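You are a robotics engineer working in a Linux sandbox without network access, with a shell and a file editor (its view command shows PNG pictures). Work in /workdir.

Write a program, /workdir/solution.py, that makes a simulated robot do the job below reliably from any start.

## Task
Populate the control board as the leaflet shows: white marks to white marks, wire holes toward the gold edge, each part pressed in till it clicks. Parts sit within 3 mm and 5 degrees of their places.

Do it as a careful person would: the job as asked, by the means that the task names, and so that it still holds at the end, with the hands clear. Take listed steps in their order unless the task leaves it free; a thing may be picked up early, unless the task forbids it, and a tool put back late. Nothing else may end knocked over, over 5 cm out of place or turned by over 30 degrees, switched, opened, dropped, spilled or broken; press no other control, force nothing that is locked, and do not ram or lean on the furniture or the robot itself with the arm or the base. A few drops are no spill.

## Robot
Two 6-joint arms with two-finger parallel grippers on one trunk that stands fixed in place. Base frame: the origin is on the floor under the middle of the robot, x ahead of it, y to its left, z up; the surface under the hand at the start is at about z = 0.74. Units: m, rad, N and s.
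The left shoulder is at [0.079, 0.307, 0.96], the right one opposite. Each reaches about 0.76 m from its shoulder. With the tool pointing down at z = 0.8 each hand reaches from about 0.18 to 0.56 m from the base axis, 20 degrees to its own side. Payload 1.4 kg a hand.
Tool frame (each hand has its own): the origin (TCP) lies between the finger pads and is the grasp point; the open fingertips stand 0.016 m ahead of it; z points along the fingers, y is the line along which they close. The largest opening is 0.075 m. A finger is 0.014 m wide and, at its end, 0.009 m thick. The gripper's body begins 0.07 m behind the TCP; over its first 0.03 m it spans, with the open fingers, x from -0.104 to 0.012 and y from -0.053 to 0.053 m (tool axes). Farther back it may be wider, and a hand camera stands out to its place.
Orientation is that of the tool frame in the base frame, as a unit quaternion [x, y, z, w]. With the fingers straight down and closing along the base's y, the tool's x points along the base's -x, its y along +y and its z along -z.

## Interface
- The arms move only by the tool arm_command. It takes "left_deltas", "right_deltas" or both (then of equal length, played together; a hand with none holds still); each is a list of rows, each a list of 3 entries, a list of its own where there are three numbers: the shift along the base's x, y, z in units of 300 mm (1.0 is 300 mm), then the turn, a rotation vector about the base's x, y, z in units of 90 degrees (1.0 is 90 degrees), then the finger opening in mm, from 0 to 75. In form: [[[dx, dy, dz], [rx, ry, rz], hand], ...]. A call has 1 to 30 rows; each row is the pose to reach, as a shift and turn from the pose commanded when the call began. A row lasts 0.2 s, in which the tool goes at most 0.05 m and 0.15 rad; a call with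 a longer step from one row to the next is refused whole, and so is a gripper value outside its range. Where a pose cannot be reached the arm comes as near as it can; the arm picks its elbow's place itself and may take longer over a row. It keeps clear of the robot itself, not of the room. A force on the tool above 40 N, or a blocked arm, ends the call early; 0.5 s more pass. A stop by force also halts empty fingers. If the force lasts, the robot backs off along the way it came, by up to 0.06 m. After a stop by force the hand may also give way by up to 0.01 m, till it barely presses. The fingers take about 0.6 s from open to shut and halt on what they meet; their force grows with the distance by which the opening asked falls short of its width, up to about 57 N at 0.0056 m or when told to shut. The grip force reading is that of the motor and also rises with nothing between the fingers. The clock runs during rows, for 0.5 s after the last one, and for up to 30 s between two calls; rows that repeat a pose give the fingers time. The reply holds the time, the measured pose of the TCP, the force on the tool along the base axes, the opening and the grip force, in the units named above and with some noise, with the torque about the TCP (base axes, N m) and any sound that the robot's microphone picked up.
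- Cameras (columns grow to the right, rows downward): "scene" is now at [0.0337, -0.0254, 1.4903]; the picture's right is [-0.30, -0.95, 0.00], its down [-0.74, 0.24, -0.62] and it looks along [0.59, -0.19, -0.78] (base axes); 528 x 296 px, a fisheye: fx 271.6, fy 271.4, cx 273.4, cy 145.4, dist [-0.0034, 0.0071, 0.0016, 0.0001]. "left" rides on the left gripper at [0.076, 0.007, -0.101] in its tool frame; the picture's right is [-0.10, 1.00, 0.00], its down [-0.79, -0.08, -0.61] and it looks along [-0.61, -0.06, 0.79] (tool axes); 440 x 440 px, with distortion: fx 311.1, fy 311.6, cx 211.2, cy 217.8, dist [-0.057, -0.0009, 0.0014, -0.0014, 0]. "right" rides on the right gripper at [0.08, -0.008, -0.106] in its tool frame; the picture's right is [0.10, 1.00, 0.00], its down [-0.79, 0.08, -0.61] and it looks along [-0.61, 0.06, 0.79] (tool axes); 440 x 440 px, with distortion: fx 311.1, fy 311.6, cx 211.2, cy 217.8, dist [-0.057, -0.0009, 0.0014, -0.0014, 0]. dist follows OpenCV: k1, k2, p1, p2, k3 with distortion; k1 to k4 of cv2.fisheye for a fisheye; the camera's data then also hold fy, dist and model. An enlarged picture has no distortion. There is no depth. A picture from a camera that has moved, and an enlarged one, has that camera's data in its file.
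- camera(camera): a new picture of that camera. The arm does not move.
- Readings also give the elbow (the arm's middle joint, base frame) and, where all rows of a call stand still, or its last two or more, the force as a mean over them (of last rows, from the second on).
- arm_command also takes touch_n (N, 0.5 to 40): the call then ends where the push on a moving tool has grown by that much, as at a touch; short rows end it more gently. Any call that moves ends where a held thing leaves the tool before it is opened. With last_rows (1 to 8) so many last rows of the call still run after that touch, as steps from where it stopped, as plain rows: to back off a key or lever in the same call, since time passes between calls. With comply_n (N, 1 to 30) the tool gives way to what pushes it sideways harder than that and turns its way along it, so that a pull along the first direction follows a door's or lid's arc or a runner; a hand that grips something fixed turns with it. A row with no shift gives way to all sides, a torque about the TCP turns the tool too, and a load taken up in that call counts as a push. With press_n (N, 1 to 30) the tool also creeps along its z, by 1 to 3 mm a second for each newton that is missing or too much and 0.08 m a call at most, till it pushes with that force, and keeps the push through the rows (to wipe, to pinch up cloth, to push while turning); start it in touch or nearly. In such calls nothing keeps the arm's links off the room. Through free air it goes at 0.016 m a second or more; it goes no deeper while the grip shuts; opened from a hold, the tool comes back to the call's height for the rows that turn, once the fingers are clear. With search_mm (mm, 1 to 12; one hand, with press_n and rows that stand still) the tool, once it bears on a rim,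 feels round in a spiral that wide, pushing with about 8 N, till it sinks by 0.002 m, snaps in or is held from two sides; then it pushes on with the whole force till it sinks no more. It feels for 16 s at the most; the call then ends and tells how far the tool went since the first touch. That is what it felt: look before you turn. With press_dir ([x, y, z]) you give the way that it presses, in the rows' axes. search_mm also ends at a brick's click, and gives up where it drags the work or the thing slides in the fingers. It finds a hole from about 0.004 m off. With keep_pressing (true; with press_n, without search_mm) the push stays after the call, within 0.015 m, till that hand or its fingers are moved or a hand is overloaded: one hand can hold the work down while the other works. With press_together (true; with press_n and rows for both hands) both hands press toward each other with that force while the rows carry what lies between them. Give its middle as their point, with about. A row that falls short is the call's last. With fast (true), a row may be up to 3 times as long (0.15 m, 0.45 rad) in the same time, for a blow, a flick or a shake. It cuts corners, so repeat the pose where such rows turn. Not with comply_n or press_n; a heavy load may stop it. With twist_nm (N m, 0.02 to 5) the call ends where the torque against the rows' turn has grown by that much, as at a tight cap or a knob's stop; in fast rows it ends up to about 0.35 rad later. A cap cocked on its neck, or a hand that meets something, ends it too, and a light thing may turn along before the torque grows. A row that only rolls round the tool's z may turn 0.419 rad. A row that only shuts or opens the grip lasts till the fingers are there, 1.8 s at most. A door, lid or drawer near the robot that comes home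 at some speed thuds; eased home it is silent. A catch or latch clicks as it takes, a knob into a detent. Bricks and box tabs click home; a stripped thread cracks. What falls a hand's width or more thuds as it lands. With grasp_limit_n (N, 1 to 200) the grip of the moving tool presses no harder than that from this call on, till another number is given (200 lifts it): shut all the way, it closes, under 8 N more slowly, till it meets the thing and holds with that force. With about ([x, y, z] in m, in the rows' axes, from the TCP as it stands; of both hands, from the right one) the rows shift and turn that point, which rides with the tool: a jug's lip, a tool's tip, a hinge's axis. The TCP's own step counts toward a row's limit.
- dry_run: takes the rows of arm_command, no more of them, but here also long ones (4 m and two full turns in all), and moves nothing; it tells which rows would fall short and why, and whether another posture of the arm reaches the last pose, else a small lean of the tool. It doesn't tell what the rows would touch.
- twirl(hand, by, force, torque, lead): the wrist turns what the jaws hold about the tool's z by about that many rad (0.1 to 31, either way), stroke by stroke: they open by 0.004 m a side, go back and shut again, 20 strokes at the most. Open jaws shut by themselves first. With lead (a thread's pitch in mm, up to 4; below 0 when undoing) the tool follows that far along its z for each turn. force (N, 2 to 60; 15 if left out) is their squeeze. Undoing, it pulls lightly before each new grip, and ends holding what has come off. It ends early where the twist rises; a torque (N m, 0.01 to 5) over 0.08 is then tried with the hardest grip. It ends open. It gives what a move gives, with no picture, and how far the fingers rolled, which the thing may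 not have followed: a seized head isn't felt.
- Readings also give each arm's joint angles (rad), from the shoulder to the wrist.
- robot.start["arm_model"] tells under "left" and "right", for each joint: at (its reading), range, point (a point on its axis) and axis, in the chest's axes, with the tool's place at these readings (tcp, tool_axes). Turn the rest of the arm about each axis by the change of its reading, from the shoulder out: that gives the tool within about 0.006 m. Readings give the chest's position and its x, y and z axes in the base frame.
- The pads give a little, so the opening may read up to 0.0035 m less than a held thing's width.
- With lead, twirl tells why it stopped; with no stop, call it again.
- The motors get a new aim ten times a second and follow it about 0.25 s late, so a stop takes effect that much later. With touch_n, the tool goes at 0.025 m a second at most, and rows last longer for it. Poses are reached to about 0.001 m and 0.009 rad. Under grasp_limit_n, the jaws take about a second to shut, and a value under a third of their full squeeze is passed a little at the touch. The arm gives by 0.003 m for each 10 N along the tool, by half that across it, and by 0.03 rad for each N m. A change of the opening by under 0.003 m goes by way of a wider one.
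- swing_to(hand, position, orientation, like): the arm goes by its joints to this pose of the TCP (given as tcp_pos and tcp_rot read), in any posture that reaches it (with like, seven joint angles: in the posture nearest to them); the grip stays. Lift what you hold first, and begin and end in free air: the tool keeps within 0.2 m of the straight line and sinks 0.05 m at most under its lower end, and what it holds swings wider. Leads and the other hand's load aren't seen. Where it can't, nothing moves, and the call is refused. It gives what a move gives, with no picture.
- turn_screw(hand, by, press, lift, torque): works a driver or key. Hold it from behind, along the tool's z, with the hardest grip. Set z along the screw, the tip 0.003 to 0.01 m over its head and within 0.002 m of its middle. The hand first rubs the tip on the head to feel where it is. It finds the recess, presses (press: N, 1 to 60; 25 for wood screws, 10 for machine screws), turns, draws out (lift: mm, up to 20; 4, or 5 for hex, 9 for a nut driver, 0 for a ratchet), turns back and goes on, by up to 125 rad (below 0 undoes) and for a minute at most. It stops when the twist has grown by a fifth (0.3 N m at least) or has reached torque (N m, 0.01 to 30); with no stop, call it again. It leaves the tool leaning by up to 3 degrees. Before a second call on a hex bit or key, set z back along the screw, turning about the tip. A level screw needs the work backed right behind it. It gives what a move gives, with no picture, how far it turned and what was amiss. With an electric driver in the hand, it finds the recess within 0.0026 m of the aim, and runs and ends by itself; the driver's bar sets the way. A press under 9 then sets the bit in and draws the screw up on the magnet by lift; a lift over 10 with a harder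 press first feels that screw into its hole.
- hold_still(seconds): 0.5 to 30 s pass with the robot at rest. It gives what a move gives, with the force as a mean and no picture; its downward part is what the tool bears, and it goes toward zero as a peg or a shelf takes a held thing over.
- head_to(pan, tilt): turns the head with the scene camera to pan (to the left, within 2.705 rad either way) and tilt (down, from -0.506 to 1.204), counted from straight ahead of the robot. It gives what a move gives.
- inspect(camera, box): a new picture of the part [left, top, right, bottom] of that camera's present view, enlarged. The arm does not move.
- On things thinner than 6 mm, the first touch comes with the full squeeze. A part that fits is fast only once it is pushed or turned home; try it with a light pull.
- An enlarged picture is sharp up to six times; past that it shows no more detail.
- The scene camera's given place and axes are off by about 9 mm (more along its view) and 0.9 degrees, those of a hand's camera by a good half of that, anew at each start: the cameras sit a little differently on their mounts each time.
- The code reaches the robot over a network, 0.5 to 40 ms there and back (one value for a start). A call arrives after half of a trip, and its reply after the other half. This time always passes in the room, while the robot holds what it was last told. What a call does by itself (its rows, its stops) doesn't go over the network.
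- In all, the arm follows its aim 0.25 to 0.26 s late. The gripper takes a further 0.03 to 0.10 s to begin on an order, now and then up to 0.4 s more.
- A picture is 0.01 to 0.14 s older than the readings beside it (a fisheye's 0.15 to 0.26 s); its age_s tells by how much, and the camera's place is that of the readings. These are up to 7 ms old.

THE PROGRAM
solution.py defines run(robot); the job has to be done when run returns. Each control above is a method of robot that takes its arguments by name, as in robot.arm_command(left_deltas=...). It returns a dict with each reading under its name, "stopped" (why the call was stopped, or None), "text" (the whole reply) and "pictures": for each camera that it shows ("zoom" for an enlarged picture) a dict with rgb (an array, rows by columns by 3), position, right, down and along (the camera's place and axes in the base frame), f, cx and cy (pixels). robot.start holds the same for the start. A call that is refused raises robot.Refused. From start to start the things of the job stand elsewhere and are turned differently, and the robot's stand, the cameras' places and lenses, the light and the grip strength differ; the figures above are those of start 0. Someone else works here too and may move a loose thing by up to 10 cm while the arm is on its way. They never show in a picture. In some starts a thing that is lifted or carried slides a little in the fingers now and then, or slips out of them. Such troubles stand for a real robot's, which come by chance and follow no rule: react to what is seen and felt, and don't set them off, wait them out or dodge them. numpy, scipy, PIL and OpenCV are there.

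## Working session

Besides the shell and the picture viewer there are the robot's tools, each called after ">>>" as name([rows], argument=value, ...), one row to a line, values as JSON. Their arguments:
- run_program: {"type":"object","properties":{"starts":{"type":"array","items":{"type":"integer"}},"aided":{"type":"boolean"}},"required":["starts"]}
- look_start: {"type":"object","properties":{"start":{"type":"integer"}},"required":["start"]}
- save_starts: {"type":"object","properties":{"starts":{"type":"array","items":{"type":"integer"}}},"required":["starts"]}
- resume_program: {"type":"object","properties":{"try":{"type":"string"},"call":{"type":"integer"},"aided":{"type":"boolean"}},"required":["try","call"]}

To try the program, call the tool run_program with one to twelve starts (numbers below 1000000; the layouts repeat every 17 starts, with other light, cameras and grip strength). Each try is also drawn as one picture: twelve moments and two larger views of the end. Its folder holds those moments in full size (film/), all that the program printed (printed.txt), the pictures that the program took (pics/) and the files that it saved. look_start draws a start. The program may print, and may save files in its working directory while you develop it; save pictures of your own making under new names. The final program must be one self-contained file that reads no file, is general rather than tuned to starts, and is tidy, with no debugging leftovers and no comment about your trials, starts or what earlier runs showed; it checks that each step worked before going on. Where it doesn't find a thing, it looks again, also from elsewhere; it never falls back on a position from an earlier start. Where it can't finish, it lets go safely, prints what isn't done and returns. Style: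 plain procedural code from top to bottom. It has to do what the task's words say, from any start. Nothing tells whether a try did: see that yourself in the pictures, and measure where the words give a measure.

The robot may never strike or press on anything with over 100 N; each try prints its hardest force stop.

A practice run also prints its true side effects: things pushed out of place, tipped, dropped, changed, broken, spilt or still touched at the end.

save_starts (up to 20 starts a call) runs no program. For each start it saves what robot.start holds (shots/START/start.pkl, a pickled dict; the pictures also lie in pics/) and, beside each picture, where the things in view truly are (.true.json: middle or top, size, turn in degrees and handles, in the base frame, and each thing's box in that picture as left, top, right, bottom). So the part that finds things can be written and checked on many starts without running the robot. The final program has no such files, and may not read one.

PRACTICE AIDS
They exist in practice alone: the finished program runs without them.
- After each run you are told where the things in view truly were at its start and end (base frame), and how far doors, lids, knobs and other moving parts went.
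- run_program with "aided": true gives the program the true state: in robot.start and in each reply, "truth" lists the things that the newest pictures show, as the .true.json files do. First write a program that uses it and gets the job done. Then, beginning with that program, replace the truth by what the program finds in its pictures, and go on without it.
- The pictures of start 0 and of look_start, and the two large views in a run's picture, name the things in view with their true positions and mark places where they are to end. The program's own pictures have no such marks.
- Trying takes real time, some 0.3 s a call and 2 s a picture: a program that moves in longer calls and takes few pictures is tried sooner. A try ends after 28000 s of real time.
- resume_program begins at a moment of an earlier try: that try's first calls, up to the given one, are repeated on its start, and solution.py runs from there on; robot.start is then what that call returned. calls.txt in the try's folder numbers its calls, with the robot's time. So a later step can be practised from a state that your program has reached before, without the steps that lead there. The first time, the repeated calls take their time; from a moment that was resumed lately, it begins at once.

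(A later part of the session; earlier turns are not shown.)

```bash
cd /workdir; for s in 5 9 40 42; do echo "#### $s"; grep -E "=====|DROP|LOST|closer|survey|layover|no choice|CRASH|   truth" runs/037_start$s/dbg.txt | awk '/DROP/{p=1} /=====/{if(p)print; p=0} p' | cut -c1-190 | head -60; done
```

```text
#### 5
430 DROP at=[   8.3 -107.8   43.4]
432 LOST
447 survey [('red fuse', 0.91)]
457 closer red fuse score=0.93 at=[   7.  -107.     2.9] up=[-1.  -0.1  0. ] fallen=True
457    truth red plug-in fuse off_est=[ 0.   0.  -0.9] yaw=90.00 tilt=90 est_tilt=88.49
482 survey [('red fuse', 0.92)]
494 closer red fuse score=0.93 at=[  6.  -94.8   2.9] up=[-1.   0.1  0.1] fallen=True
494    truth red plug-in fuse off_est=[ 0.   0.8 -0.9] yaw=89.00 tilt=90 est_tilt=85.86
507    truth red plug-in fuse off_est=[-0.6  3.  -0.5] off_goal=[  6. -91.   8.] yaw=84.00 tilt=91
514 layover (np.int64(170), np.int64(0), np.int64(0))
552 survey []
562    truth red plug-in fuse off_est=[ 1.2 -0.6  0.5] off_goal=[-64. 207.  -9.] yaw=148.00 tilt=90
587    truth red plug-in fuse off_est=[ 0.2 -2.  -0.5] off_goal=[ 36. -94.  21.] yaw=90.00 tilt=26
591    truth red plug-in fuse off_est=[ 0.3 -0.2 -0.9] off_goal=[-1. -1. 16.] yaw=89.00 tilt=0
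614    truth red plug-in fuse off_est=[-0.2  0.3 -0.8] off_goal=[-0. -1.  7.] yaw=89.00 tilt=3
620    truth red plug-in fuse off_est=[-0.  0.  0.] off_goal=[-0.  0.  0.] yaw=89.00 tilt=1
620 ===== yellow fuse
658 DROP at=[ -80.7 -118.5   29.8]
660 LOST
675 survey [('yellow fuse', 0.89)]
688 closer yellow fuse score=0.93 at=[ -74.8 -117.6    6. ] up=[-0.9  0.5  0. ] fallen=True
688    truth yellow plug-in fuse off_est=[-0.2  0.6  1. ] yaw=98.00 tilt=87 est_tilt=89.48
711    truth yellow plug-in fuse off_est=[-0.6  2.3 -0.9] off_goal=[ -76. -117.   17.] yaw=96.00 tilt=91
716 layover (np.int64(58), np.int64(0), np.int64(0))
726    truth yellow plug-in fuse off_est=[-1.7  3.1 -1.8] off_goal=[  23. -438.   -9.] yaw=29.00 tilt=89
750    truth yellow plug-in fuse off_est=[-0.3  2.5 -1.3] off_goal=[ 38. -91.  27.] yaw=90.00 tilt=25
754    truth yellow plug-in fuse off_est=[ 1.1  0.7 -1.1] off_goal=[-1.  0. 15.] yaw=90.00 tilt=1
763    truth yellow plug-in fuse off_est=[ 2.1 -0.  -1.5] off_goal=[1. 0. 6.] yaw=90.00 tilt=2
769    truth yellow plug-in fuse off_est=[-0.  0.  0.] off_goal=[-0.  0.  0.] yaw=90.00 tilt=0
769 ===== purple fuse
819 DROP at=[ -11.5 -102.2   49.7]
821 LOST
836 survey [('purple fuse', 0.85)]
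846 closer purple fuse score=0.84 at=[  15.7 -103.6   10.1] up=[-0.5  0.  -0.9] fallen=True
846    truth purple plug-in fuse off_est=[ 0.3  0.6 -0.1] yaw=90.00 tilt=148 est_tilt=151.79
846 no choice 0
856 survey [('purple fuse', 0.85)]
866 closer purple fuse score=0.84 at=[  15.7 -103.6   10.1] up=[-0.5  0.  -0.9] fallen=True
866    truth purple plug-in fuse off_est=[ 0.3  0.6 -0.1] yaw=90.00 tilt=148 est_tilt=151.65
866 no choice 0
876 survey [('purple fuse', 0.85)]
886 closer purple fuse score=0.83 at=[  15.7 -103.7   10.8] up=[-0.5  0.1 -0.8] fallen=True
886    truth purple plug-in fuse off_est=[ 0.3  0.7 -0.8] yaw=90.00 tilt=148 est_tilt=147.67
886 no choice 0
886 ===== grey plug
938 DROP at=[  77.9 -113.5   46.6]
940 LOST
955 survey [('green plug', 0.8)]
965 closer green plug score=0.92 at=[ 164.7 -115.6   -4.7] up=[0. 0. 1.] fallen=True
965    truth green terminal plug off_est=[-0.7  0.6 -0.3] yaw=-35.00 tilt=0 est_tilt=2.15
982 layover (np.int64(85), np.int64(0), np.int64(0))
1001 CRASH Traceback (most recent call last): |   File "solution.py", line 2033, in run |     _run(robot) |     ~~~~^^^^^^^ |   File "solution.py", line 1994, in run |     if not place(name,
#### 9
192 DROP at=[-51.   32.9  38.9]
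194 LOST
209 survey [('capacitor', 0.69)]
218 closer capacitor score=0.84 at=[-53.3  35.1  17.8] up=[ 0.1  0.9 -0.4] fallen=True
218    truth round blue capacitor off_est=[-0.7 -0.1  0.2] yaw=-87.00 tilt=31 est_tilt=116.06
232    truth round blue capacitor off_est=[-0.2  0.6 -1.3] off_goal=[-1.   1.1 24. ] yaw=-91.00 tilt=10
235    truth round blue capacitor off_est=[0.9 0.4 0. ] off_goal=[-1.   1.1  9. ] yaw=-90.00 tilt=9
241    truth round blue capacitor off_est=[-0.   1.1  0. ] off_goal=[-0.   1.1  0. ] yaw=-90.00 tilt=9
241 ===== capacitor
320 DROP at=[80.7 48.7 44.5]
322 LOST
337 survey []
349 closer orange relay score=0.87 at=[91.1 48.7 -1.2] up=[ 0.1 -0.   1. ] fallen=False
349    truth orange plug-in relay off_est=[ 0.3 -0.2  0.2] yaw=93.00 tilt=7 est_tilt=6.71
357 closer orange relay score=0.94 at=[ 51.7 220.1  -1.3] up=[-0.1  0.   1. ] fallen=False
357    truth orange plug-in relay off_est=[ 0.4 -2.1  1.3] yaw=106.00 tilt=0 est_tilt=3.58
370    truth orange plug-in relay off_est=[-0.9 -0.1 -0.3] off_goal=[-1.   0.  14.8] yaw=90.00 tilt=0
381    truth orange plug-in relay off_est=[-0.2  0.1 -0.8] off_goal=[-0.   0.   4.8] yaw=90.00 tilt=1
387    truth orange plug-in relay off_est=[-0.  -1.  -0.2] off_goal=[-0.  -1.  -0.2] yaw=89.00 tilt=1
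387 ===== orange relay
#### 40
271 DROP at=[-68.1  13.7  44.6]
273 LOST
289 survey [('capacitor', 0.84)]
301 closer capacitor score=0.84 at=[-80.1  24.2  10.4] up=[-0.   1.   0.1] fallen=True
301    truth round blue capacitor off_est=[0.1 0.8 0.6] yaw=-114.00 tilt=114 est_tilt=85.72
316 layover (np.int64(0), np.int64(1), np.int64(0))
330 layover (np.int64(0), np.int64(0), np.int64(0))
343    truth round blue capacitor off_est=[ 0.2 -1.8  1.5] off_goal=[ 1.  -4.9 23. ] yaw=-90.00 tilt=118
349    truth round blue capacitor off_est=[ 0.7 -1.   1.3] off_goal=[-0.  -0.9 14. ] yaw=-90.00 tilt=118
355    truth round blue capacitor off_est=[-0.  -0.9 -1. ] off_goal=[-0.  -0.9 -1. ] yaw=-90.00 tilt=118
355 ===== black relay
501 DROP at=[ -17.  -111.5   34.3]
503 LOST
518 survey [('red fuse', 0.82)]
528 closer red fuse score=0.88 at=[ -25.1 -116.5    4.7] up=[-0.9 -0.2  0.3] fallen=True
528    truth red plug-in fuse off_est=[-0.9  0.5  1.3] yaw=98.00 tilt=73 est_tilt=71.30
528 no choice 0
538 survey [('red fuse', 0.82)]
548 closer red fuse score=0.87 at=[ -25.8 -116.4    5. ] up=[0.9 0.3 0.3] fallen=True
548    truth red plug-in fuse off_est=[-0.2  0.4  1. ] yaw=98.00 tilt=73 est_tilt=72.95
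548 no choice 0
558 survey [('red fuse', 0.82)]
568 closer red fuse score=0.88 at=[ -25.8 -116.5    4.9] up=[-0.9 -0.3  0.3] fallen=True
568    truth red plug-in fuse off_est=[-0.2  0.5  1.1] yaw=98.00 tilt=73 est_tilt=71.70
568 no choice 0
568 ===== yellow fuse
797 DROP at=[ -80.4 -121.2   38. ]
799 LOST
815 survey [('purple fuse', 0.71)]
825 closer purple fuse score=0.79 at=[-81.6 -82.8  10.4] up=[-0.1  1.   0.1] fallen=True
825    truth purple plug-in fuse off_est=[-0.4  0.8 -0.4] yaw=-90.00 tilt=180 est_tilt=84.27
836    truth purple plug-in fuse off_est=[-0.9  1.8 -1.3] off_goal=[-81. -80.  20.] yaw=-87.00 tilt=178
841 layover (np.int64(372), np.int64(0), np.int64(0))
856 survey [('purple fuse', 0.77)]
862 closer purple fuse score=0.81 at=[ 139.3 -398.    -6.1] up=[ 0.  0. -1.] fallen=True
862    truth purple plug-in fuse off_est=[1.7 1.  0.1] yaw=-90.00 tilt=180 est_tilt=178.89
862 no choice 0
871 survey [('purple fuse', 0.79)]
877 closer purple fuse score=0.85 at=[ 139.3 -398.    -6.1] up=[-0. -0. -1.] fallen=True
877    truth purple plug-in fuse off_est=[1.7 1.  0.1] yaw=-90.00 tilt=180 est_tilt=178.52
877 no choice 0
886 survey [('purple fuse', 0.77)]
892 closer purple fuse score=0.88 at=[ 141.2 -397.7   -5.9] up=[-0.   0.1 -1. ] fallen=True
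892    truth purple plug-in fuse off_est=[-0.2  0.7 -0.1] yaw=-90.00 tilt=180 est_tilt=175.36
892 no choice 0
892 ===== grey plug
901 DROP at=[  11.4 -115.2   29. ]
903 LOST
919 survey [('grey plug', 0.69)]
931 closer grey plug score=0.68 at=[  -5.9 -147.1   -8.4] up=[ 1. -0.  0.] fallen=False
931    truth red plug-in fuse off_est=[-2.9 28.8 14.6] yaw=102.00 tilt=66 est_tilt=88.02
956 survey [('grey plug', 0.71)]
957 CRASH Traceback (most recent call last): |   File "solution.py", line 2033, in run |     _run(robot) |     ~~~~^^^^^^^ |   File "solution.py", line 1994, in run |     if not place(name, 
#### 42
237 DROP at=[-23.8  21.7  40.8]
239 LOST
254 survey [('grey plug', 0.72), ('capacitor', 0.64)]
262 closer capacitor score=0.83 at=[-23.6  12.2   9.9] up=[0.2 1.  0.1] fallen=True
262    truth round blue capacitor off_est=[ 0.6 -0.2 -0.9] yaw=-90.00 tilt=45 est_tilt=85.11
287 survey [('grey plug', 0.73), ('capacitor', 0.63)]
295 closer capacitor score=0.83 at=[-26.2  13.7  10. ] up=[0.4 0.9 0.1] fallen=True
295    truth round blue capacitor off_est=[ 0.2  0.3 -2. ] yaw=-90.00 tilt=27 est_tilt=85.24
318 survey [('grey plug', 0.73), ('capacitor', 0.64)]
327 closer capacitor score=0.84 at=[-26.5  15.    9.6] up=[ 0.5  0.9 -0.1] fallen=True
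327    truth round blue capacitor off_est=[ 0.5  1.  -1.6] yaw=-90.00 tilt=27 est_tilt=93.85
349 survey [('grey plug', 0.73), ('capacitor', 0.64)]
358 closer capacitor score=0.86 at=[-21.8  18.9   9.8] up=[ 0.   1.  -0.1] fallen=True
358    truth round blue capacitor off_est=[-0.2  0.1 -0.8] yaw=-87.00 tilt=44 est_tilt=94.37
381 survey [('grey plug', 0.73), ('capacitor', 0.61)]
390 closer capacitor score=0.82 at=[-29.5  24.2   9.8] up=[-0.4  0.9  0.1] fallen=True
390    truth round blue capacitor off_est=[ 0.5  0.8 -0.8] yaw=-88.00 tilt=5 est_tilt=84.85
403    truth round blue capacitor off_est=[-0.2 -5.4 -3.1] off_goal=[ 2.  -0.9 23. ] yaw=-92.00 tilt=8
421    truth round blue capacitor off_est=[-0.2 -5.2 -2.4] off_goal=[-1.  -5.9 12. ] yaw=-91.00 tilt=6
447    truth round blue capacitor off_est=[-0.   0.1 -1. ] off_goal=[-0.   0.1 -1. ] yaw=-90.00 tilt=9
447 ===== capacitor
487 DROP at=[-56.8 -40.2  50.6]
489 LOST
504 survey [('capacitor', 0.79), ('grey plug', 0.72)]
514 closer capacitor score=0.86 at=[-53.3 -42.2  18.3] up=[0.5 0.9 0.1] fallen=True
514    truth round blue capacitor off_est=[-0.7  0.2  0.7] yaw=-95.00 tilt=53 est_tilt=81.95
530    truth round blue capacitor off_est=[-0.1 -0.7 -0.2] off_goal=[-2.  -0.9 24. ] yaw=-89.00 tilt=53
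535    truth round blue capacitor off_est=[-0.8 -0.6 -0.6] off_goal=[-0.   0.1 13. ] yaw=-90.00 tilt=52
541    truth round blue capacitor off_est=[-0.  -0.9 -1. ] off_goal=[-0.  -0.9 -1. ] yaw=-90.00 tilt=53
541 ===== black relay
645 DROP at=[ 72.7 -22.9  55.4]
647 LOST
662 survey [('black relay', 0.85), ('grey plug', 0.73)]
668 closer black relay score=0.78 at=[134.5  28.4  -5.4] up=[-1. -0. -0.] fallen=True
668    truth black plug-in relay off_est=[ 0.5  0.6 -0.6] yaw=4.00 tilt=90 est_tilt=91.56
668 no choice 0
678 survey [('grey plug', 0.73)]
685 closer black relay score=0.74 at=[135.   27.3  -5.6] up=[-1. -0.  0.] fallen=True
685    truth black plug-in relay off_est=[ 0.   1.7 -0.4] yaw=4.00 tilt=90 est_tilt=88.99
685 no choice 0
695 survey [('black relay', 0.85), ('grey plug', 0.73)]
701 closer black relay score=0.77 at=[134.9  28.9  -5.5] up=[-1. -0. -0.] fallen=True
701    truth black plug-in relay off_est=[ 0.1  0.1 -0.5] yaw=4.00 tilt=90 est_tilt=91.63
701 no choice 0
701 ===== red fuse
753 DROP at=[-29.5 -73.7  31.9]
755 LOST
770 survey [('grey plug', 0.72), ('red fuse', 0.68)]
770 CRASH Traceback (most recent call last): |   File "solution.py", line 2033, in run |     _run(robot) |     ~~~~^^^^^^^ |   File "solution.py", line 1994, in run |     if not place(name, 
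```

```bash
cd /workdir; cat src/40_room.py src/50_plan.py
```

```text
# ---------------------------------------------------------------- room for the gripper

MAP_CORNER, MAP_CELLS = np.array([-0.5, -0.85]), (1000, 1700)


def along(corners, step):
    corners = np.array(corners, float)
    return np.vstack([np.linspace(a, b, int(np.ceil(norm(b - a) / step)), endpoint=False)
                      for a, b in zip(corners, corners[1:])] + [corners[-1:]])


def gripper_points():
    """Points on the gripper: x, y, z with the fingers shut, the finger they ride on, and which swollen map they use."""
    tips = [(x, y * s, z, s, 0) for x, z in along([(6.5, -12), (6.5, 15.5), (-7.5, 15.5), (-36, 1)], 4.7)
            for y in (1.5, 6.5, 11.5) for s in (1, -1)]
    roots = [(x, y * s, z, s, 1) for edge in ([(-40, -3), (-95, -48)], [(3, -20), (3, -70)]) for x, z in along(edge, 12)
             for y in (5, 8.5 - z / 6, 12 - z / 3) for s in (1, -1)]
    body = [(x, y, -70, 0, 3) for x in np.linspace(-97, 5, 6) for y in (-46, -23, 0, 23, 46)]
    camera = [(x, y, z, 0, 3) for x, z in ((25, -112), (45, -112), (70, -106), (90, -103), (99, -115), (90, -133)) for y in (-10, 10)]
    wrist = [(x, y, z, 0, 3) for z in (-120, -160, -200) for x, y in ((-80, 0), (-8, 0), (-44, 36), (-44, -36))]
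    return np.array(tips + roots + body + camera + wrist) * [0.001, 0.001, 0.001, 1, 1]


GRIPPER = gripper_points()
SLACK = 0.035 * np.maximum(norm(GRIPPER[:, :3:2] - [0, 0.0155]) - 0.008, 0)


def map_heights(but=None):
    """Map the height of all that is known, but for one thing, swollen sideways by 2, 5, 8, ... mm."""
    heights = np.full(MAP_CELLS, -0.2, np.float32)
    heights[round((-0.152 - MAP_CORNER[0]) * 1000):] = TABLE
    things = S["fixed"] + S["loose"] + [{"name": name, "T": T} for name, T in [*SOCKETS.values(), ("trunk", S["base"])]]
    hulls = [apply(thing["T"], hull) for thing in things if thing is not but for hull in SHAPES[thing["name"]]["hulls"]]
    for hull in sorted(hulls, key=lambda hull: hull[:, 2].max()):
        cells = cv2.convexHull(np.int32((hull[:, 1::-1] - MAP_CORNER[::-1]) * 16000))
        cv2.fillConvexPoly(heights, cells, hull[:, 2].max(), shift=4)
    maps = [cv2.dilate(heights, np.ones((3, 3)))]
    for _ in range(5):
        maps.append(cv2.dilate(maps[-1], cv2.getStructuringElement(cv2.MORPH_ELLIPSE, (7, 7))))
    S["heights"] = np.array(maps)


def height_under(points, swell):
    cells = np.int32((points[..., :2] - MAP_CORNER) * 1000 + 0.5)
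    return S["heights"].take((swell * MAP_CELLS[0] + cells[..., 0]) * MAP_CELLS[1] + cells[..., 1], mode="clip")


def clearance(T, width, swell=0, slack=1):
    """How far the gripper at the poses T (n, 4, 4), with its fingers this far apart, stays over the bench."""
    local = np.c_[GRIPPER[:, :3], np.ones(len(GRIPPER)), GRIPPER[:, 3] / 2].astype(np.float32)
    frames = np.concatenate([T[:, :3], T[:, :3, 1:2] * np.reshape(width, (-1, 1, 1))], 2).astype(np.float32)
    points = local @ frames.transpose(0, 2, 1)
    return (points[..., 2] - slack * SLACK - height_under(points, GRIPPER[:, 4].astype(int) + swell)).min(1)


# ---------------------------------------------------------------- moving the arms

STIFFNESS = np.array([80, 80, 80, 10, 10, 10])  # N m per rad


def play(q):
    """How far (rad) each motor's aim must be ahead of its joint to overcome the friction."""
    return np.array([2.7, 7.3 + 9 * np.sin(q[1]), 6.5, 3.7, 1.9, 3.6]) / 1000


def rows_to(hand, aims):
    """The rows that send the motors' aim through these joint angles; a turn may grow past half a circle."""
    start, spin, rows = forward(hand, S[hand]["aim"])[0], np.zeros(3), []
    for aim in aims:
        d = gap(start, forward(hand, aim)[0])
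        spin = min(d[:3], d[:3] * (1 - 2 * np.pi / (norm(d[:3]) + 1e-9)), key=lambda other: norm(other - spin))
        rows.append([(d[3:] / 0.3).tolist(), (spin / (np.pi / 2)).tolist(), S[hand]["opening"]])
    return {hand + "_deltas": rows}


def command(hand, aims, **options):
    """Send the aim on its way; in a compliant call the robot adds no trim of its own. Tells whether it got through."""
    arm, rows = S[hand], []
    if not np.isfinite(aims).all():
        return False
    aims = np.clip(aims, LOW + 0.005, HIGH - 0.005)
    for a, b in zip([arm["aim"], *aims], aims):
        step = gap(forward(hand, a)[0], forward(hand, b)[0])
        rows += list(np.linspace(a, b, 2 + int(max(norm(step[:3]) / 0.135, norm(step[3:]) / 0.044)))[1:])
    for first in range(0, len(rows), 25):
        reply = call("arm_command", **rows_to(hand, rows[first:first + 25]), comply_n=30, **options)
        if reply["stopped"] or "out of reach" in reply["text"]:
            arm["aim"] = joints(hand)
            return False
        arm["aim"] = rows[first:first + 25][-1]
    return True


def follow(hand, path, pace=0.032, free=True):
    """Lead the joints through these angles, ahead of them by their play; tells whether they got through.

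    Unless the way is known to be free, the aim is remembered where it is, however far the arm stays behind it.
    """
    if not np.isfinite(path).all():
        return False
    arm, q = S[hand], along([joints(hand), *path], 0.02)
    poses = [forward(hand, angles)[0] for angles in q]
    steps = np.array([np.zeros(6)] + [gap(A, B) for A, B in zip(poses, poses[1:])])
    time = np.cumsum(np.maximum(norm(steps[:, :3]) / 0.105, norm(steps[:, 3:]) / pace)) + 1e-9
    rows = np.arange(1, time[-1] + 3.2)
    paces = np.cumsum(np.minimum(1, 0.4 * np.minimum(rows, rows[::-1] - 0.6)))
    way = np.clip((arm["aim"] - q[0]) / play(q[0]), -1, 1)
    aims, last, lead = [], q[0], arm["aim"] - q[0]
    for row, t in enumerate(paces / paces[-1] * time[-1]):
        angles = np.array([np.interp(t, time, column) for column in q.T])
        moved = abs(angles - last) > 0.0011
        way, last = np.where(moved, np.sign(angles - last), way), np.where(moved, angles, last)
        lead = lead + (way * play(angles) - lead) * (0.7 if row + 1 < len(paces) else 1)
        aims.append(angles + lead)
    if not command(hand, aims):
        return False
    if free:
        now = joints(hand)
        arm["aim"] = now + np.where(abs(now - q[0]) > 0.003, lead, np.clip(arm["aim"] - now, -play(now), play(now)))
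    return True


def lifted(hand, q, level):
    """The joint angles with the tool raised to at least this level: straight up if it can, or else by the shoulder."""
    T = tool_at(hand, q)
    rise = max(0, level - T[2, 3])
    if room(hand, raised(T, rise)) > 0.02:
        return joints_for(hand, raised(T, rise))
    return q - np.eye(6)[1] * rise / max(0.2, norm((T[:3, 3] - apply(S[hand]["base"], [0.06, 0.3 * SIDE[hand], 0]))[:2]))


def path_clearance(hand, q):
    poses = np.array([tool_at(hand, angles) for angles in along(q, 0.05)])
    least = clearance(poses, S[hand]["opening"] / 1000, 2).min()
    if S[hand]["held"]:
        corners = apply(inv(S[hand]["held"]["grasp"]), SHAPES[S[hand]["held"]["name"]]["corners"][::3])
        points = corners @ poses[:, :3, :3].transpose(0, 2, 1) + poses[:, None, :3, 3]
        least = min(least, (points[..., 2] - height_under(points, 3)).min())
    return least


def travel(hand, T, margin=0.012):
    """Go to T by the lowest clear way: up, across and down."""
    for _ in range(3):
        ends, paths = [joints(hand), joints_for(hand, T)], []
        lowest = min(tool(hand)[2, 3], T[2, 3])
        for level in lowest + np.arange(0, 0.2, 0.015):
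            for between in ([], [np.array([ends[0][0] / 2 + ends[1][0] / 2, 0.4, 1.8, 1.2, 1.57, ends[0][5] / 2 + ends[1][5] / 2])]):
                path = [lifted(hand, q, level) for q in [ends[0], *between, ends[1]]]
                paths.append((path_clearance(hand, path), path))
                if paths[-1][0] > margin:
                    break
            if paths[-1][0] > margin:
                break
        if follow(hand, [*max(paths, key=lambda path: path[0])[1], ends[1]]):
            return True
        if S[hand]["held"] and not holds(hand):
            break
    return False


def glide(hand, T, pace=0.015, free=True):
    """Go straight from where the tool is measured to T."""
    start = tool(hand)
    return follow(hand, [joints_for(hand, nudge(start, share * gap(start, T))) for share in (0.25, 0.5, 0.75, 1)], pace, free)


def settle(hand, T, across=0.0007, upright=0.0015, tries=8):
    """Go to T, and try again while the tool is measured too far off it."""
    for ease in 1 + 0.08 * np.arange(tries):
        glide(hand, T)
        miss = gap(tool(hand), T) / ease
        if norm(miss[3:5]) < across and abs(miss[5]) < upright and norm(miss[:3]) < 0.02:
            return


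def rise(hand, height):
    level = tool(hand)[2, 3] + height
    for _ in range(3):
        if tool(hand)[2, 3] < level - 0.006:
            glide(hand, tool_at(hand, lifted(hand, joints(hand), level)), 0.01)


def strain(hand, point, force):
    """How far (rad) the motors' aim must be ahead of the joints for the tool to push at this point with this force."""
    _, axes, points = forward(hand, joints(hand))
    return np.cross(axes, apply(inv(S[hand]["base"]), point) - points) @ force / STIFFNESS


def set_fingers(hand, millimetres, **options):
    S[hand]["opening"] = float(np.clip(millimetres, 0, 75))
    return command(hand, [S[hand]["aim"]], **options)


def holds(hand):
    """Whether the fingers still stand as far apart as the part is wide."""
    held = S[hand]["held"]
    return bool(held) and -0.0045 < S["now"][hand + "_finger_gap"] - held["width"] < 0.0025


def push(hand, T, way, point, force):
    """Aim at T so that the tool, which goes this way, gets there while it exerts this force at the point."""
    lead = np.clip((joints_for(hand, pose(0.005 * way) @ T) - joints_for(hand, T)) / 0.002, -1, 1) * play(joints(hand))
    aim = joints_for(hand, T) + lead + strain(hand, point, force)
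    return command(hand, [*np.linspace(S[hand]["aim"], aim, 4)[1:], aim])


def ease(hand):
    command(hand, np.linspace(S[hand]["aim"], joints(hand), 4)[1:])


def park(hand):
    """Take the arm aside, out of the other's way and out of the scene camera's view of the table."""
    side = SIDE[hand]
    q = backward(hand, pose([0.14, side * 0.56, 1.0]) @ turn(Z, side * 75) @ DOWN)
    if norm(joints(hand) - q) > 0.15:
        if "heights" in S:
            travel(hand, tool_at(hand, q))
        else:
            follow(hand, [q])


# ---------------------------------------------------------------- grasps
# A grasp is the tool's pose in the part's frame.

# The boxes on which the fingers may lie (mm): the axes along which they may close, the box's size, the height of its
# middle, its turn about x (degrees) and what it costs to use it.
GRIPS = {"long chip": [((0, 1), (16, 52, 6), 7.3, 0, 0)], "short chip": [((0, 1), (16, 36.8, 6), 7.3, 0, 0)],
         "capacitor": [((0,), (18, 18, 16), 23, 0, 0), ((0,), (18, 18, 16), 26, 0, 0), ((0,), (18, 18, 16), 34, 0, 0.1)],
         "relay": [((0, 1), (21, 28, 24), 17.5, 0, 0)],
         "fuse": [((0, 1), (5.5, 19, 5), 17.5, 0, 0), ((1,), (5.5, 20, 19), 10, 90, 1),
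                  ((1,), (5.5, 26, 8), 10, 50, 3), ((1,), (5.5, 26, 8), 10, -50, 3)],
         "grey plug": [((0, 1), (15, 22.3, 15), 14.5, 0, 0)], "green plug": [((0, 1), (15, 32.5, 15), 14.5, 0, 0)],
         "spacer": [((0,), (12, 12, 13), 15.3, 0, 0)], "display": [((0, 1), (28, 62, 6.5), 7.35, 0, 0)]}
PAD = np.array([(x, 0, z) for x in np.linspace(-7.5, 6.5, 15) for z in np.linspace(0.5, 15.5, 16)])
REGRASP = 3
FUSE_TOP = 0.0195 * Z  # a fuse that is held by its ends turns about this point


@functools.cache
def grasps_of(name):
    """All grasps of a part, with their widths and how much worse each is than a deep one."""
    found = []
    for axes, size, height, twist, flaw in GRIPS.get(name) or GRIPS[kind(name)]:
        for axis, quarter in itertools.product(axes, range(4)):
            closing = np.eye(3)[axis]
            down = rot(closing * quarter * np.pi / 2) @ -Z
            extent = abs(down @ size)
            for sign, tilt, share in itertools.product((1, -1), range(-55, 56, 5), (1, 0.75, 0.6)):
                depth, z = share * min(extent - 0.6, 16), rot(closing * np.radians(tilt)) @ down
                if name in ROUND and quarter % 2 and depth < extent / 2 + 2:
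                    continue
                R = np.c_[np.cross(sign * closing, z), sign * closing, z]
                pad = PAD @ R.T
                sunk = pad @ down - (pad @ down).max() + depth
                shift = down * (sunk[sunk > 0].mean() - extent / 2) - pad[sunk > 0].mean(0)
                found.append((at(0, 0, height) @ turn(X, twist) @ pose(shift / 1000, R), size[axis] / 1000,
                              flaw + (1.5 + 3 * (extent < 7 and kind(name) == "fuse")) * (1 - share) + 0.4 * (size[axis] > 35)))
    return [np.array(column) for column in zip(*found)]


def alike(name, T, grasped):
    """The poses (..., k, 4, 4) that look the same as T, as far as that makes a difference to a grasp or a placing."""
    step = 15 if name in ROUND else 360 if grasped else SYMMETRY.get(kind(name), 360)
    return np.asarray(T)[..., None, :, :] @ np.array([turn(Z, degrees) for degrees in range(0, 360, step)])


def tightness(T, widths):
    """0 where the gripper has room to spare, 1 where it has little, 4 where it barely fits, and else infinite."""
    costs, tight = np.zeros(len(T)), np.arange(len(T))
    for cost, less, swell, slack in ((1, 0, 1, 1), (4, 0, 0, 1), (np.inf, 0.0035, 0, 0)):
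        tight = tight[clearance(T[tight], widths[tight] - less, swell, slack) < 0.0002]
        costs[tight] = cost
    return costs


def off_trunk(T):
    """How far the gripper at the poses T stays in front of the robot's trunk or over it."""
    T = (inv(S["base"]) @ T)[:, :3:2]
    return (GRIPPER[GRIPPER[:, 4] > 1, :3] @ T[..., :3].transpose(0, 2, 1) + T[:, None, :, 3] - TRUNK / 1000).max(2).min(1)


def pose_costs(hand, poses, grasps, widths, exact=False):
    """What it costs (n, m) to hold a part at each of the poses with each of the grasps; infinite where it can't be.

    With exact the part is to be pressed in. The motors' aim then runs ahead of the tool and needs more room from
    the trunk, and the display can't be held by its ends, as the spacers' pegs stand there.
    """
    up = poses[:, 2, :3]
    costs = np.full((len(poses), len(grasps)), np.inf)
    level = (abs(up @ grasps[:, :3, 1].T) < 0.2) | (widths == 0)
    i, j = np.nonzero(level & (up @ grasps[:, :3, 2].T < -0.5) & ~(exact & (widths > 0.05)))
    T = poses[i] @ grasps[j]
    free = np.minimum(room(hand, T), room(hand, raised(T, 0.03)) + 0.02)
    fits = (free > 0.04) & (off_trunk(T) > 0.021 if exact else True)
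    i, j, T, free = (values[fits] for values in (i, j, T, free))
    for first in range(0, len(T), 4000):
        k = slice(first, first + 4000)
        costs[i[k], j[k]] = (0.8 * tightness(T[k], widths[j[k]]) + (1.5 + 2 * exact) * (1 + T[k, 2, 2]) + 20 * T[k, 2, 1] ** 2
                             + (2 + exact) * np.maximum(0, 1 - free[k] / 0.3) ** 2)
    return costs


def blade_angle(grasps):
    """How far (degrees) a held part's underside points from along the fingers toward the camera's side."""
    return np.degrees(np.arctan2(-grasps[..., 2, 0], -grasps[..., 2, 2]))


def wipe(hand, start, end, hinge=np.array([-0.004, 0, 0.0135])):
    """The tool's poses that swing a fuse's blades from one angle to another on a wall of an empty socket, or None.

    The fuse turns about the hinge, a point of the tool.
    """
    way, reach = np.sign(start - end), FUSE_TOP[2]
    for tilt in sorted(range(-10, 51, 5), key=lambda tilt: abs(tilt - 0.45 * start - 0.55 * end)):
        slant = np.radians(np.linspace(start, end, 7) - tilt)
        height = reach * np.cos(np.maximum(way * slant, 0)) + 0.0025
        ahead = way * 0.0085 + np.where(way * slant > 0, reach * np.sin(slant), (height - 0.008) * np.tan(slant))
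        for wall in ("J4", "J6") if abs(start - tilt) < 43 else ():
            path = np.array([SOCKETS[wall][1] @ pose([x, 0, z]) @ turn(Y, -tilt) @ DOWN @ pose(-hinge) for x, z in zip(ahead, height)])
            if min(room(hand, path).min(), room(hand, raised(path, 0.03)).min()) > 0.1 and clearance(path, 0.019, 0, 0).min() > -0.001:
                return path
    return None


def after_pivot(hand, goal):
    """The cost of seating a fuse after a pivot, and the best angle of its blades."""
    grasps, widths, flaws = grasps_of("fuse")
    costs = pose_costs(hand, alike("fuse", goal, False), grasps, widths, True).min(0) + flaws
    costs += np.where((abs(blade_angle(grasps) - 20) < 21) & (widths == 0.019), abs(blade_angle(grasps) - 20) / 50, np.inf)
    return costs.min(), blade_angle(grasps[costs.argmin()])


def seating_costs(hand, name, goal, grasps, widths):
    """What it costs to seat a part from each grasp; a fuse that is held by its ends may be pivoted first."""
    costs = pose_costs(hand, alike(name, goal, False), grasps, widths, True).min(0)
    if kind(name) == "fuse":
        (cost, end), angles = after_pivot(hand, goal), blade_angle(grasps)
        can = (widths == 0.019) & (angles > end) & (angles < 81) & (grasps[:, 2, 3] + 0.0125 * grasps[:, 2, 2] > 0.012)
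        costs = np.where(can & (wipe(hand, 80, end) is not None), np.minimum(costs, cost + 0.7 + abs(angles - 73) / 50), costs)
    return costs


def free_spots(radius):
    """Points of the table with this much room round them, the handiest first."""
    spots = np.array([(x, y, TABLE) for x in np.arange(-0.1, 0.24, 0.02) for y in np.arange(-0.44, 0.45, 0.02)])
    ring = np.array([(r * np.cos(a), r * np.sin(a), 0) for r in np.linspace(0, 1, 4) for a in np.arange(16) * np.pi / 8])
    spots = spots[(abs(height_under(spots[:, None] + radius * ring, 4) - TABLE) < 0.001).all(1)]
    crowd = (height_under(spots[:, None] + 0.07 * ring, 5) > TABLE + 0.001).mean(1)
    chosen = []
    for spot in spots[np.argsort(crowd + abs(spots - S["base"][:3, 3] - 0.42 * X) @ [2, 1.5, 0])]:
        if len(chosen) < 20 and all(norm(spot - other) > 0.07 for other in chosen):
            chosen.append(spot)
    return chosen


def layovers(name, up):
    """Poses in which a part can rest on free table to be gripped anew; up is its present upward axis."""
    faces = RESTS[kind(name)]
    if name == "capacitor":
        faces = (3,)
    elif resting(name, faces[0])[2, :3] @ up > 0.7 or kind(name) == "fuse" and abs(up[0]) > 0.7:
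        faces = faces[:1]
    return np.array([pose(spot) @ turn(Z, yaw) @ resting(name, face) for spot in free_spots(SHAPES[name]["radius"]) for face in faces
                     for yaw in range(0, 360, 360 if name in ROUND and face in (0, 5) else 30)])


def leaning(name, T):
    """The poses (..., k, 4, 4) in which a part may be let go to come to rest at T: a capacitor may lean on an end."""
    leans = [np.eye(4)] + [at(0, -9, end) @ turn(X, degrees * (1 if end else -1)) @ at(0, 9, -end)
                           for end in (0, 46) for degrees in (15, 30, 42) if name == "capacitor"]
    return np.asarray(T)[..., None, :, :] @ np.array(leans)


def holding_costs(hand, name, poses, grasps, widths):
    poses = alike(name, poses, True)
    return pose_costs(hand, poses.reshape(-1, 4, 4), grasps, widths).reshape(*poses.shape[:2], -1).min(1)


def ways_on(name, goal, up):
    """Layovers, the cost of finishing from each, and for each hand the cost of finishing from each grasp."""
    grasps, widths, flaws = grasps_of(name)
    stops = layovers(name, up)
    holding = np.array([holding_costs(hand, name, stops, grasps, widths) for hand in SIDE])
    onward = np.array([seating_costs(hand, name, goal, grasps, widths) for hand in SIDE])
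    for _ in range(3):
        rest = REGRASP + (holding + (onward + flaws)[:, None]).min((0, 2))
        onward = np.minimum(onward, (holding + rest[:, None]).min(1))
    return stops, rest, onward


def toppling_costs(name, grasps):
    """What it costs to lay a capacitor down from a grasp that doesn't let it lie level; other parts can't be."""
    slant = np.minimum(abs(blade_angle(grasps) + 38), abs(blade_angle(grasps) - 142))
    return np.where((slant < 41) & (name == "capacitor"), REGRASP + 0.5 + slant / 30, np.inf)


def reachable(hand, T):
    """Ask the robot whether the arm would get to T without meeting its own body."""
    q = joints_for(hand, T)
    path = [*np.linspace(joints(hand), lifted(hand, q, 0.2), 12)[1:], lifted(hand, q, T[2, 3] + 0.04), q]
    return f"{len(path)} (" not in call("dry_run", **rows_to(hand, path))["text"]


def grasp_choices(thing, goal):
    """The ways to take a loose part on toward its goal, the best first: cost, hand, the tool's pose and the width."""
    name = thing["name"]
    map_heights(but=thing)
    grasps, widths, flaws = grasps_of(name)
    poses = alike(name, thing["T"], True)
    picking = np.array([pose_costs(hand, poses, grasps, widths) + flaws for hand in SIDE])
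    onward = np.array([seating_costs(hand, name, goal, grasps, widths) for hand in SIDE])
    costs = picking + np.minimum(onward, toppling_costs(name, grasps))[:, None]
    if costs.min() > REGRASP + 1 + 3 * (name == "capacitor"):
        costs = np.minimum(costs, picking + ways_on(name, goal, thing["T"][2, :3])[2][:, None])
    order = np.unravel_index(np.argsort(costs, axis=None)[:40], costs.shape)
    return [(costs[h, k, g], list(SIDE)[h], poses[k] @ grasps[g], widths[g]) for h, k, g in zip(*order) if costs[h, k, g] < np.inf]


def top_of(name, T):
    corners = apply(T, SHAPES[name]["corners"])
    top = corners[corners[:, 2] > corners[:, 2].max() - 0.0012]
    return np.r_[(top.min(0) + top.max(0))[:2] / 2, top[:, 2].max()]


def fingertip_pose(hand, point, shift):
    """The cost and the tool's pose for setting the shut fingertips on a point, from where they can move by the shift."""
    tips = np.array([turn(Y, tilt) @ DOWN @ at(0.55 * np.clip(tilt, -10, 10), 0, -15.5) for tilt in range(-50, 21, 10)]
                    + [turn(X, tilt) @ DOWN @ at(0, 2.4 * np.sign(tilt), -15.5) for tilt in (-55, -45, 45, 55)])
    poses = np.array([pose(point + share * shift) @ turn(Z, yaw) for yaw in range(0, 360, 15) for share in np.linspace(0, 1, 5)])
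    costs = pose_costs(hand, poses, tips, np.zeros(len(tips)), True).reshape(-1, 5, len(tips)).max(1)
    yaw, tip = np.unravel_index(costs.argmin(), costs.shape)
    return costs.min(), poses[5 * yaw] @ tips[tip]


def drag_choice(thing, goal, limit):
    """The hand, its pose and the shift by which to slide a part so that it costs less than limit to go on; or None."""
    name, middle = thing["name"], middle_of(thing)
    map_heights(but=thing)
    grasps, widths, flaws = grasps_of(name)
    points = middle + (apply(thing["T"], SHAPES[name]["faces"][:, 0]) - middle) * [0.85, 0.85, 1]
    shifts = np.array([[apply(turn(Z, yaw), r * X) for r in np.arange(1, 25) * 0.003] for yaw in range(0, 360, 20)])
    moved = points + shifts[:, :, None]
    sunk = (height_under(moved, 0) > moved[..., 2] + 0.0015).mean(2)
    free = np.cumprod((sunk <= np.minimum.accumulate(sunk, 1)) & (middle[0] + shifts[..., 0] > min(-0.13, middle[0])), 1)
    shifts = shifts[:, 3::4][(free * (sunk == 0))[:, 3::4] > 0]
    if not len(shifts):
        return None
    poses = np.array([pose(shift) @ thing["T"] for shift in shifts])
    onward = np.minimum(ways_on(name, goal, thing["T"][2, :3])[2], toppling_costs(name, grasps)) + flaws
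    costs = np.min([holding_costs(hand, name, poses, grasps, widths) + rest for hand, rest in zip(SIDE, onward)], (0, 2))
    costs += 10 * norm(shifts)
    for i in np.argsort(costs)[:min(12, (costs < limit).sum())]:
        for cost, T, hand in sorted(((*fingertip_pose(hand, top_of(name, thing["T"]), shifts[i]), hand) for hand in SIDE),
                                    key=lambda choice: choice[0]):
            if cost < np.inf and reachable(hand, T):
                dbg("drag", hand, after=costs[i], cost=cost, shift=shifts[i] * 1e3)
                return hand, T, shifts[i]
    return None
```

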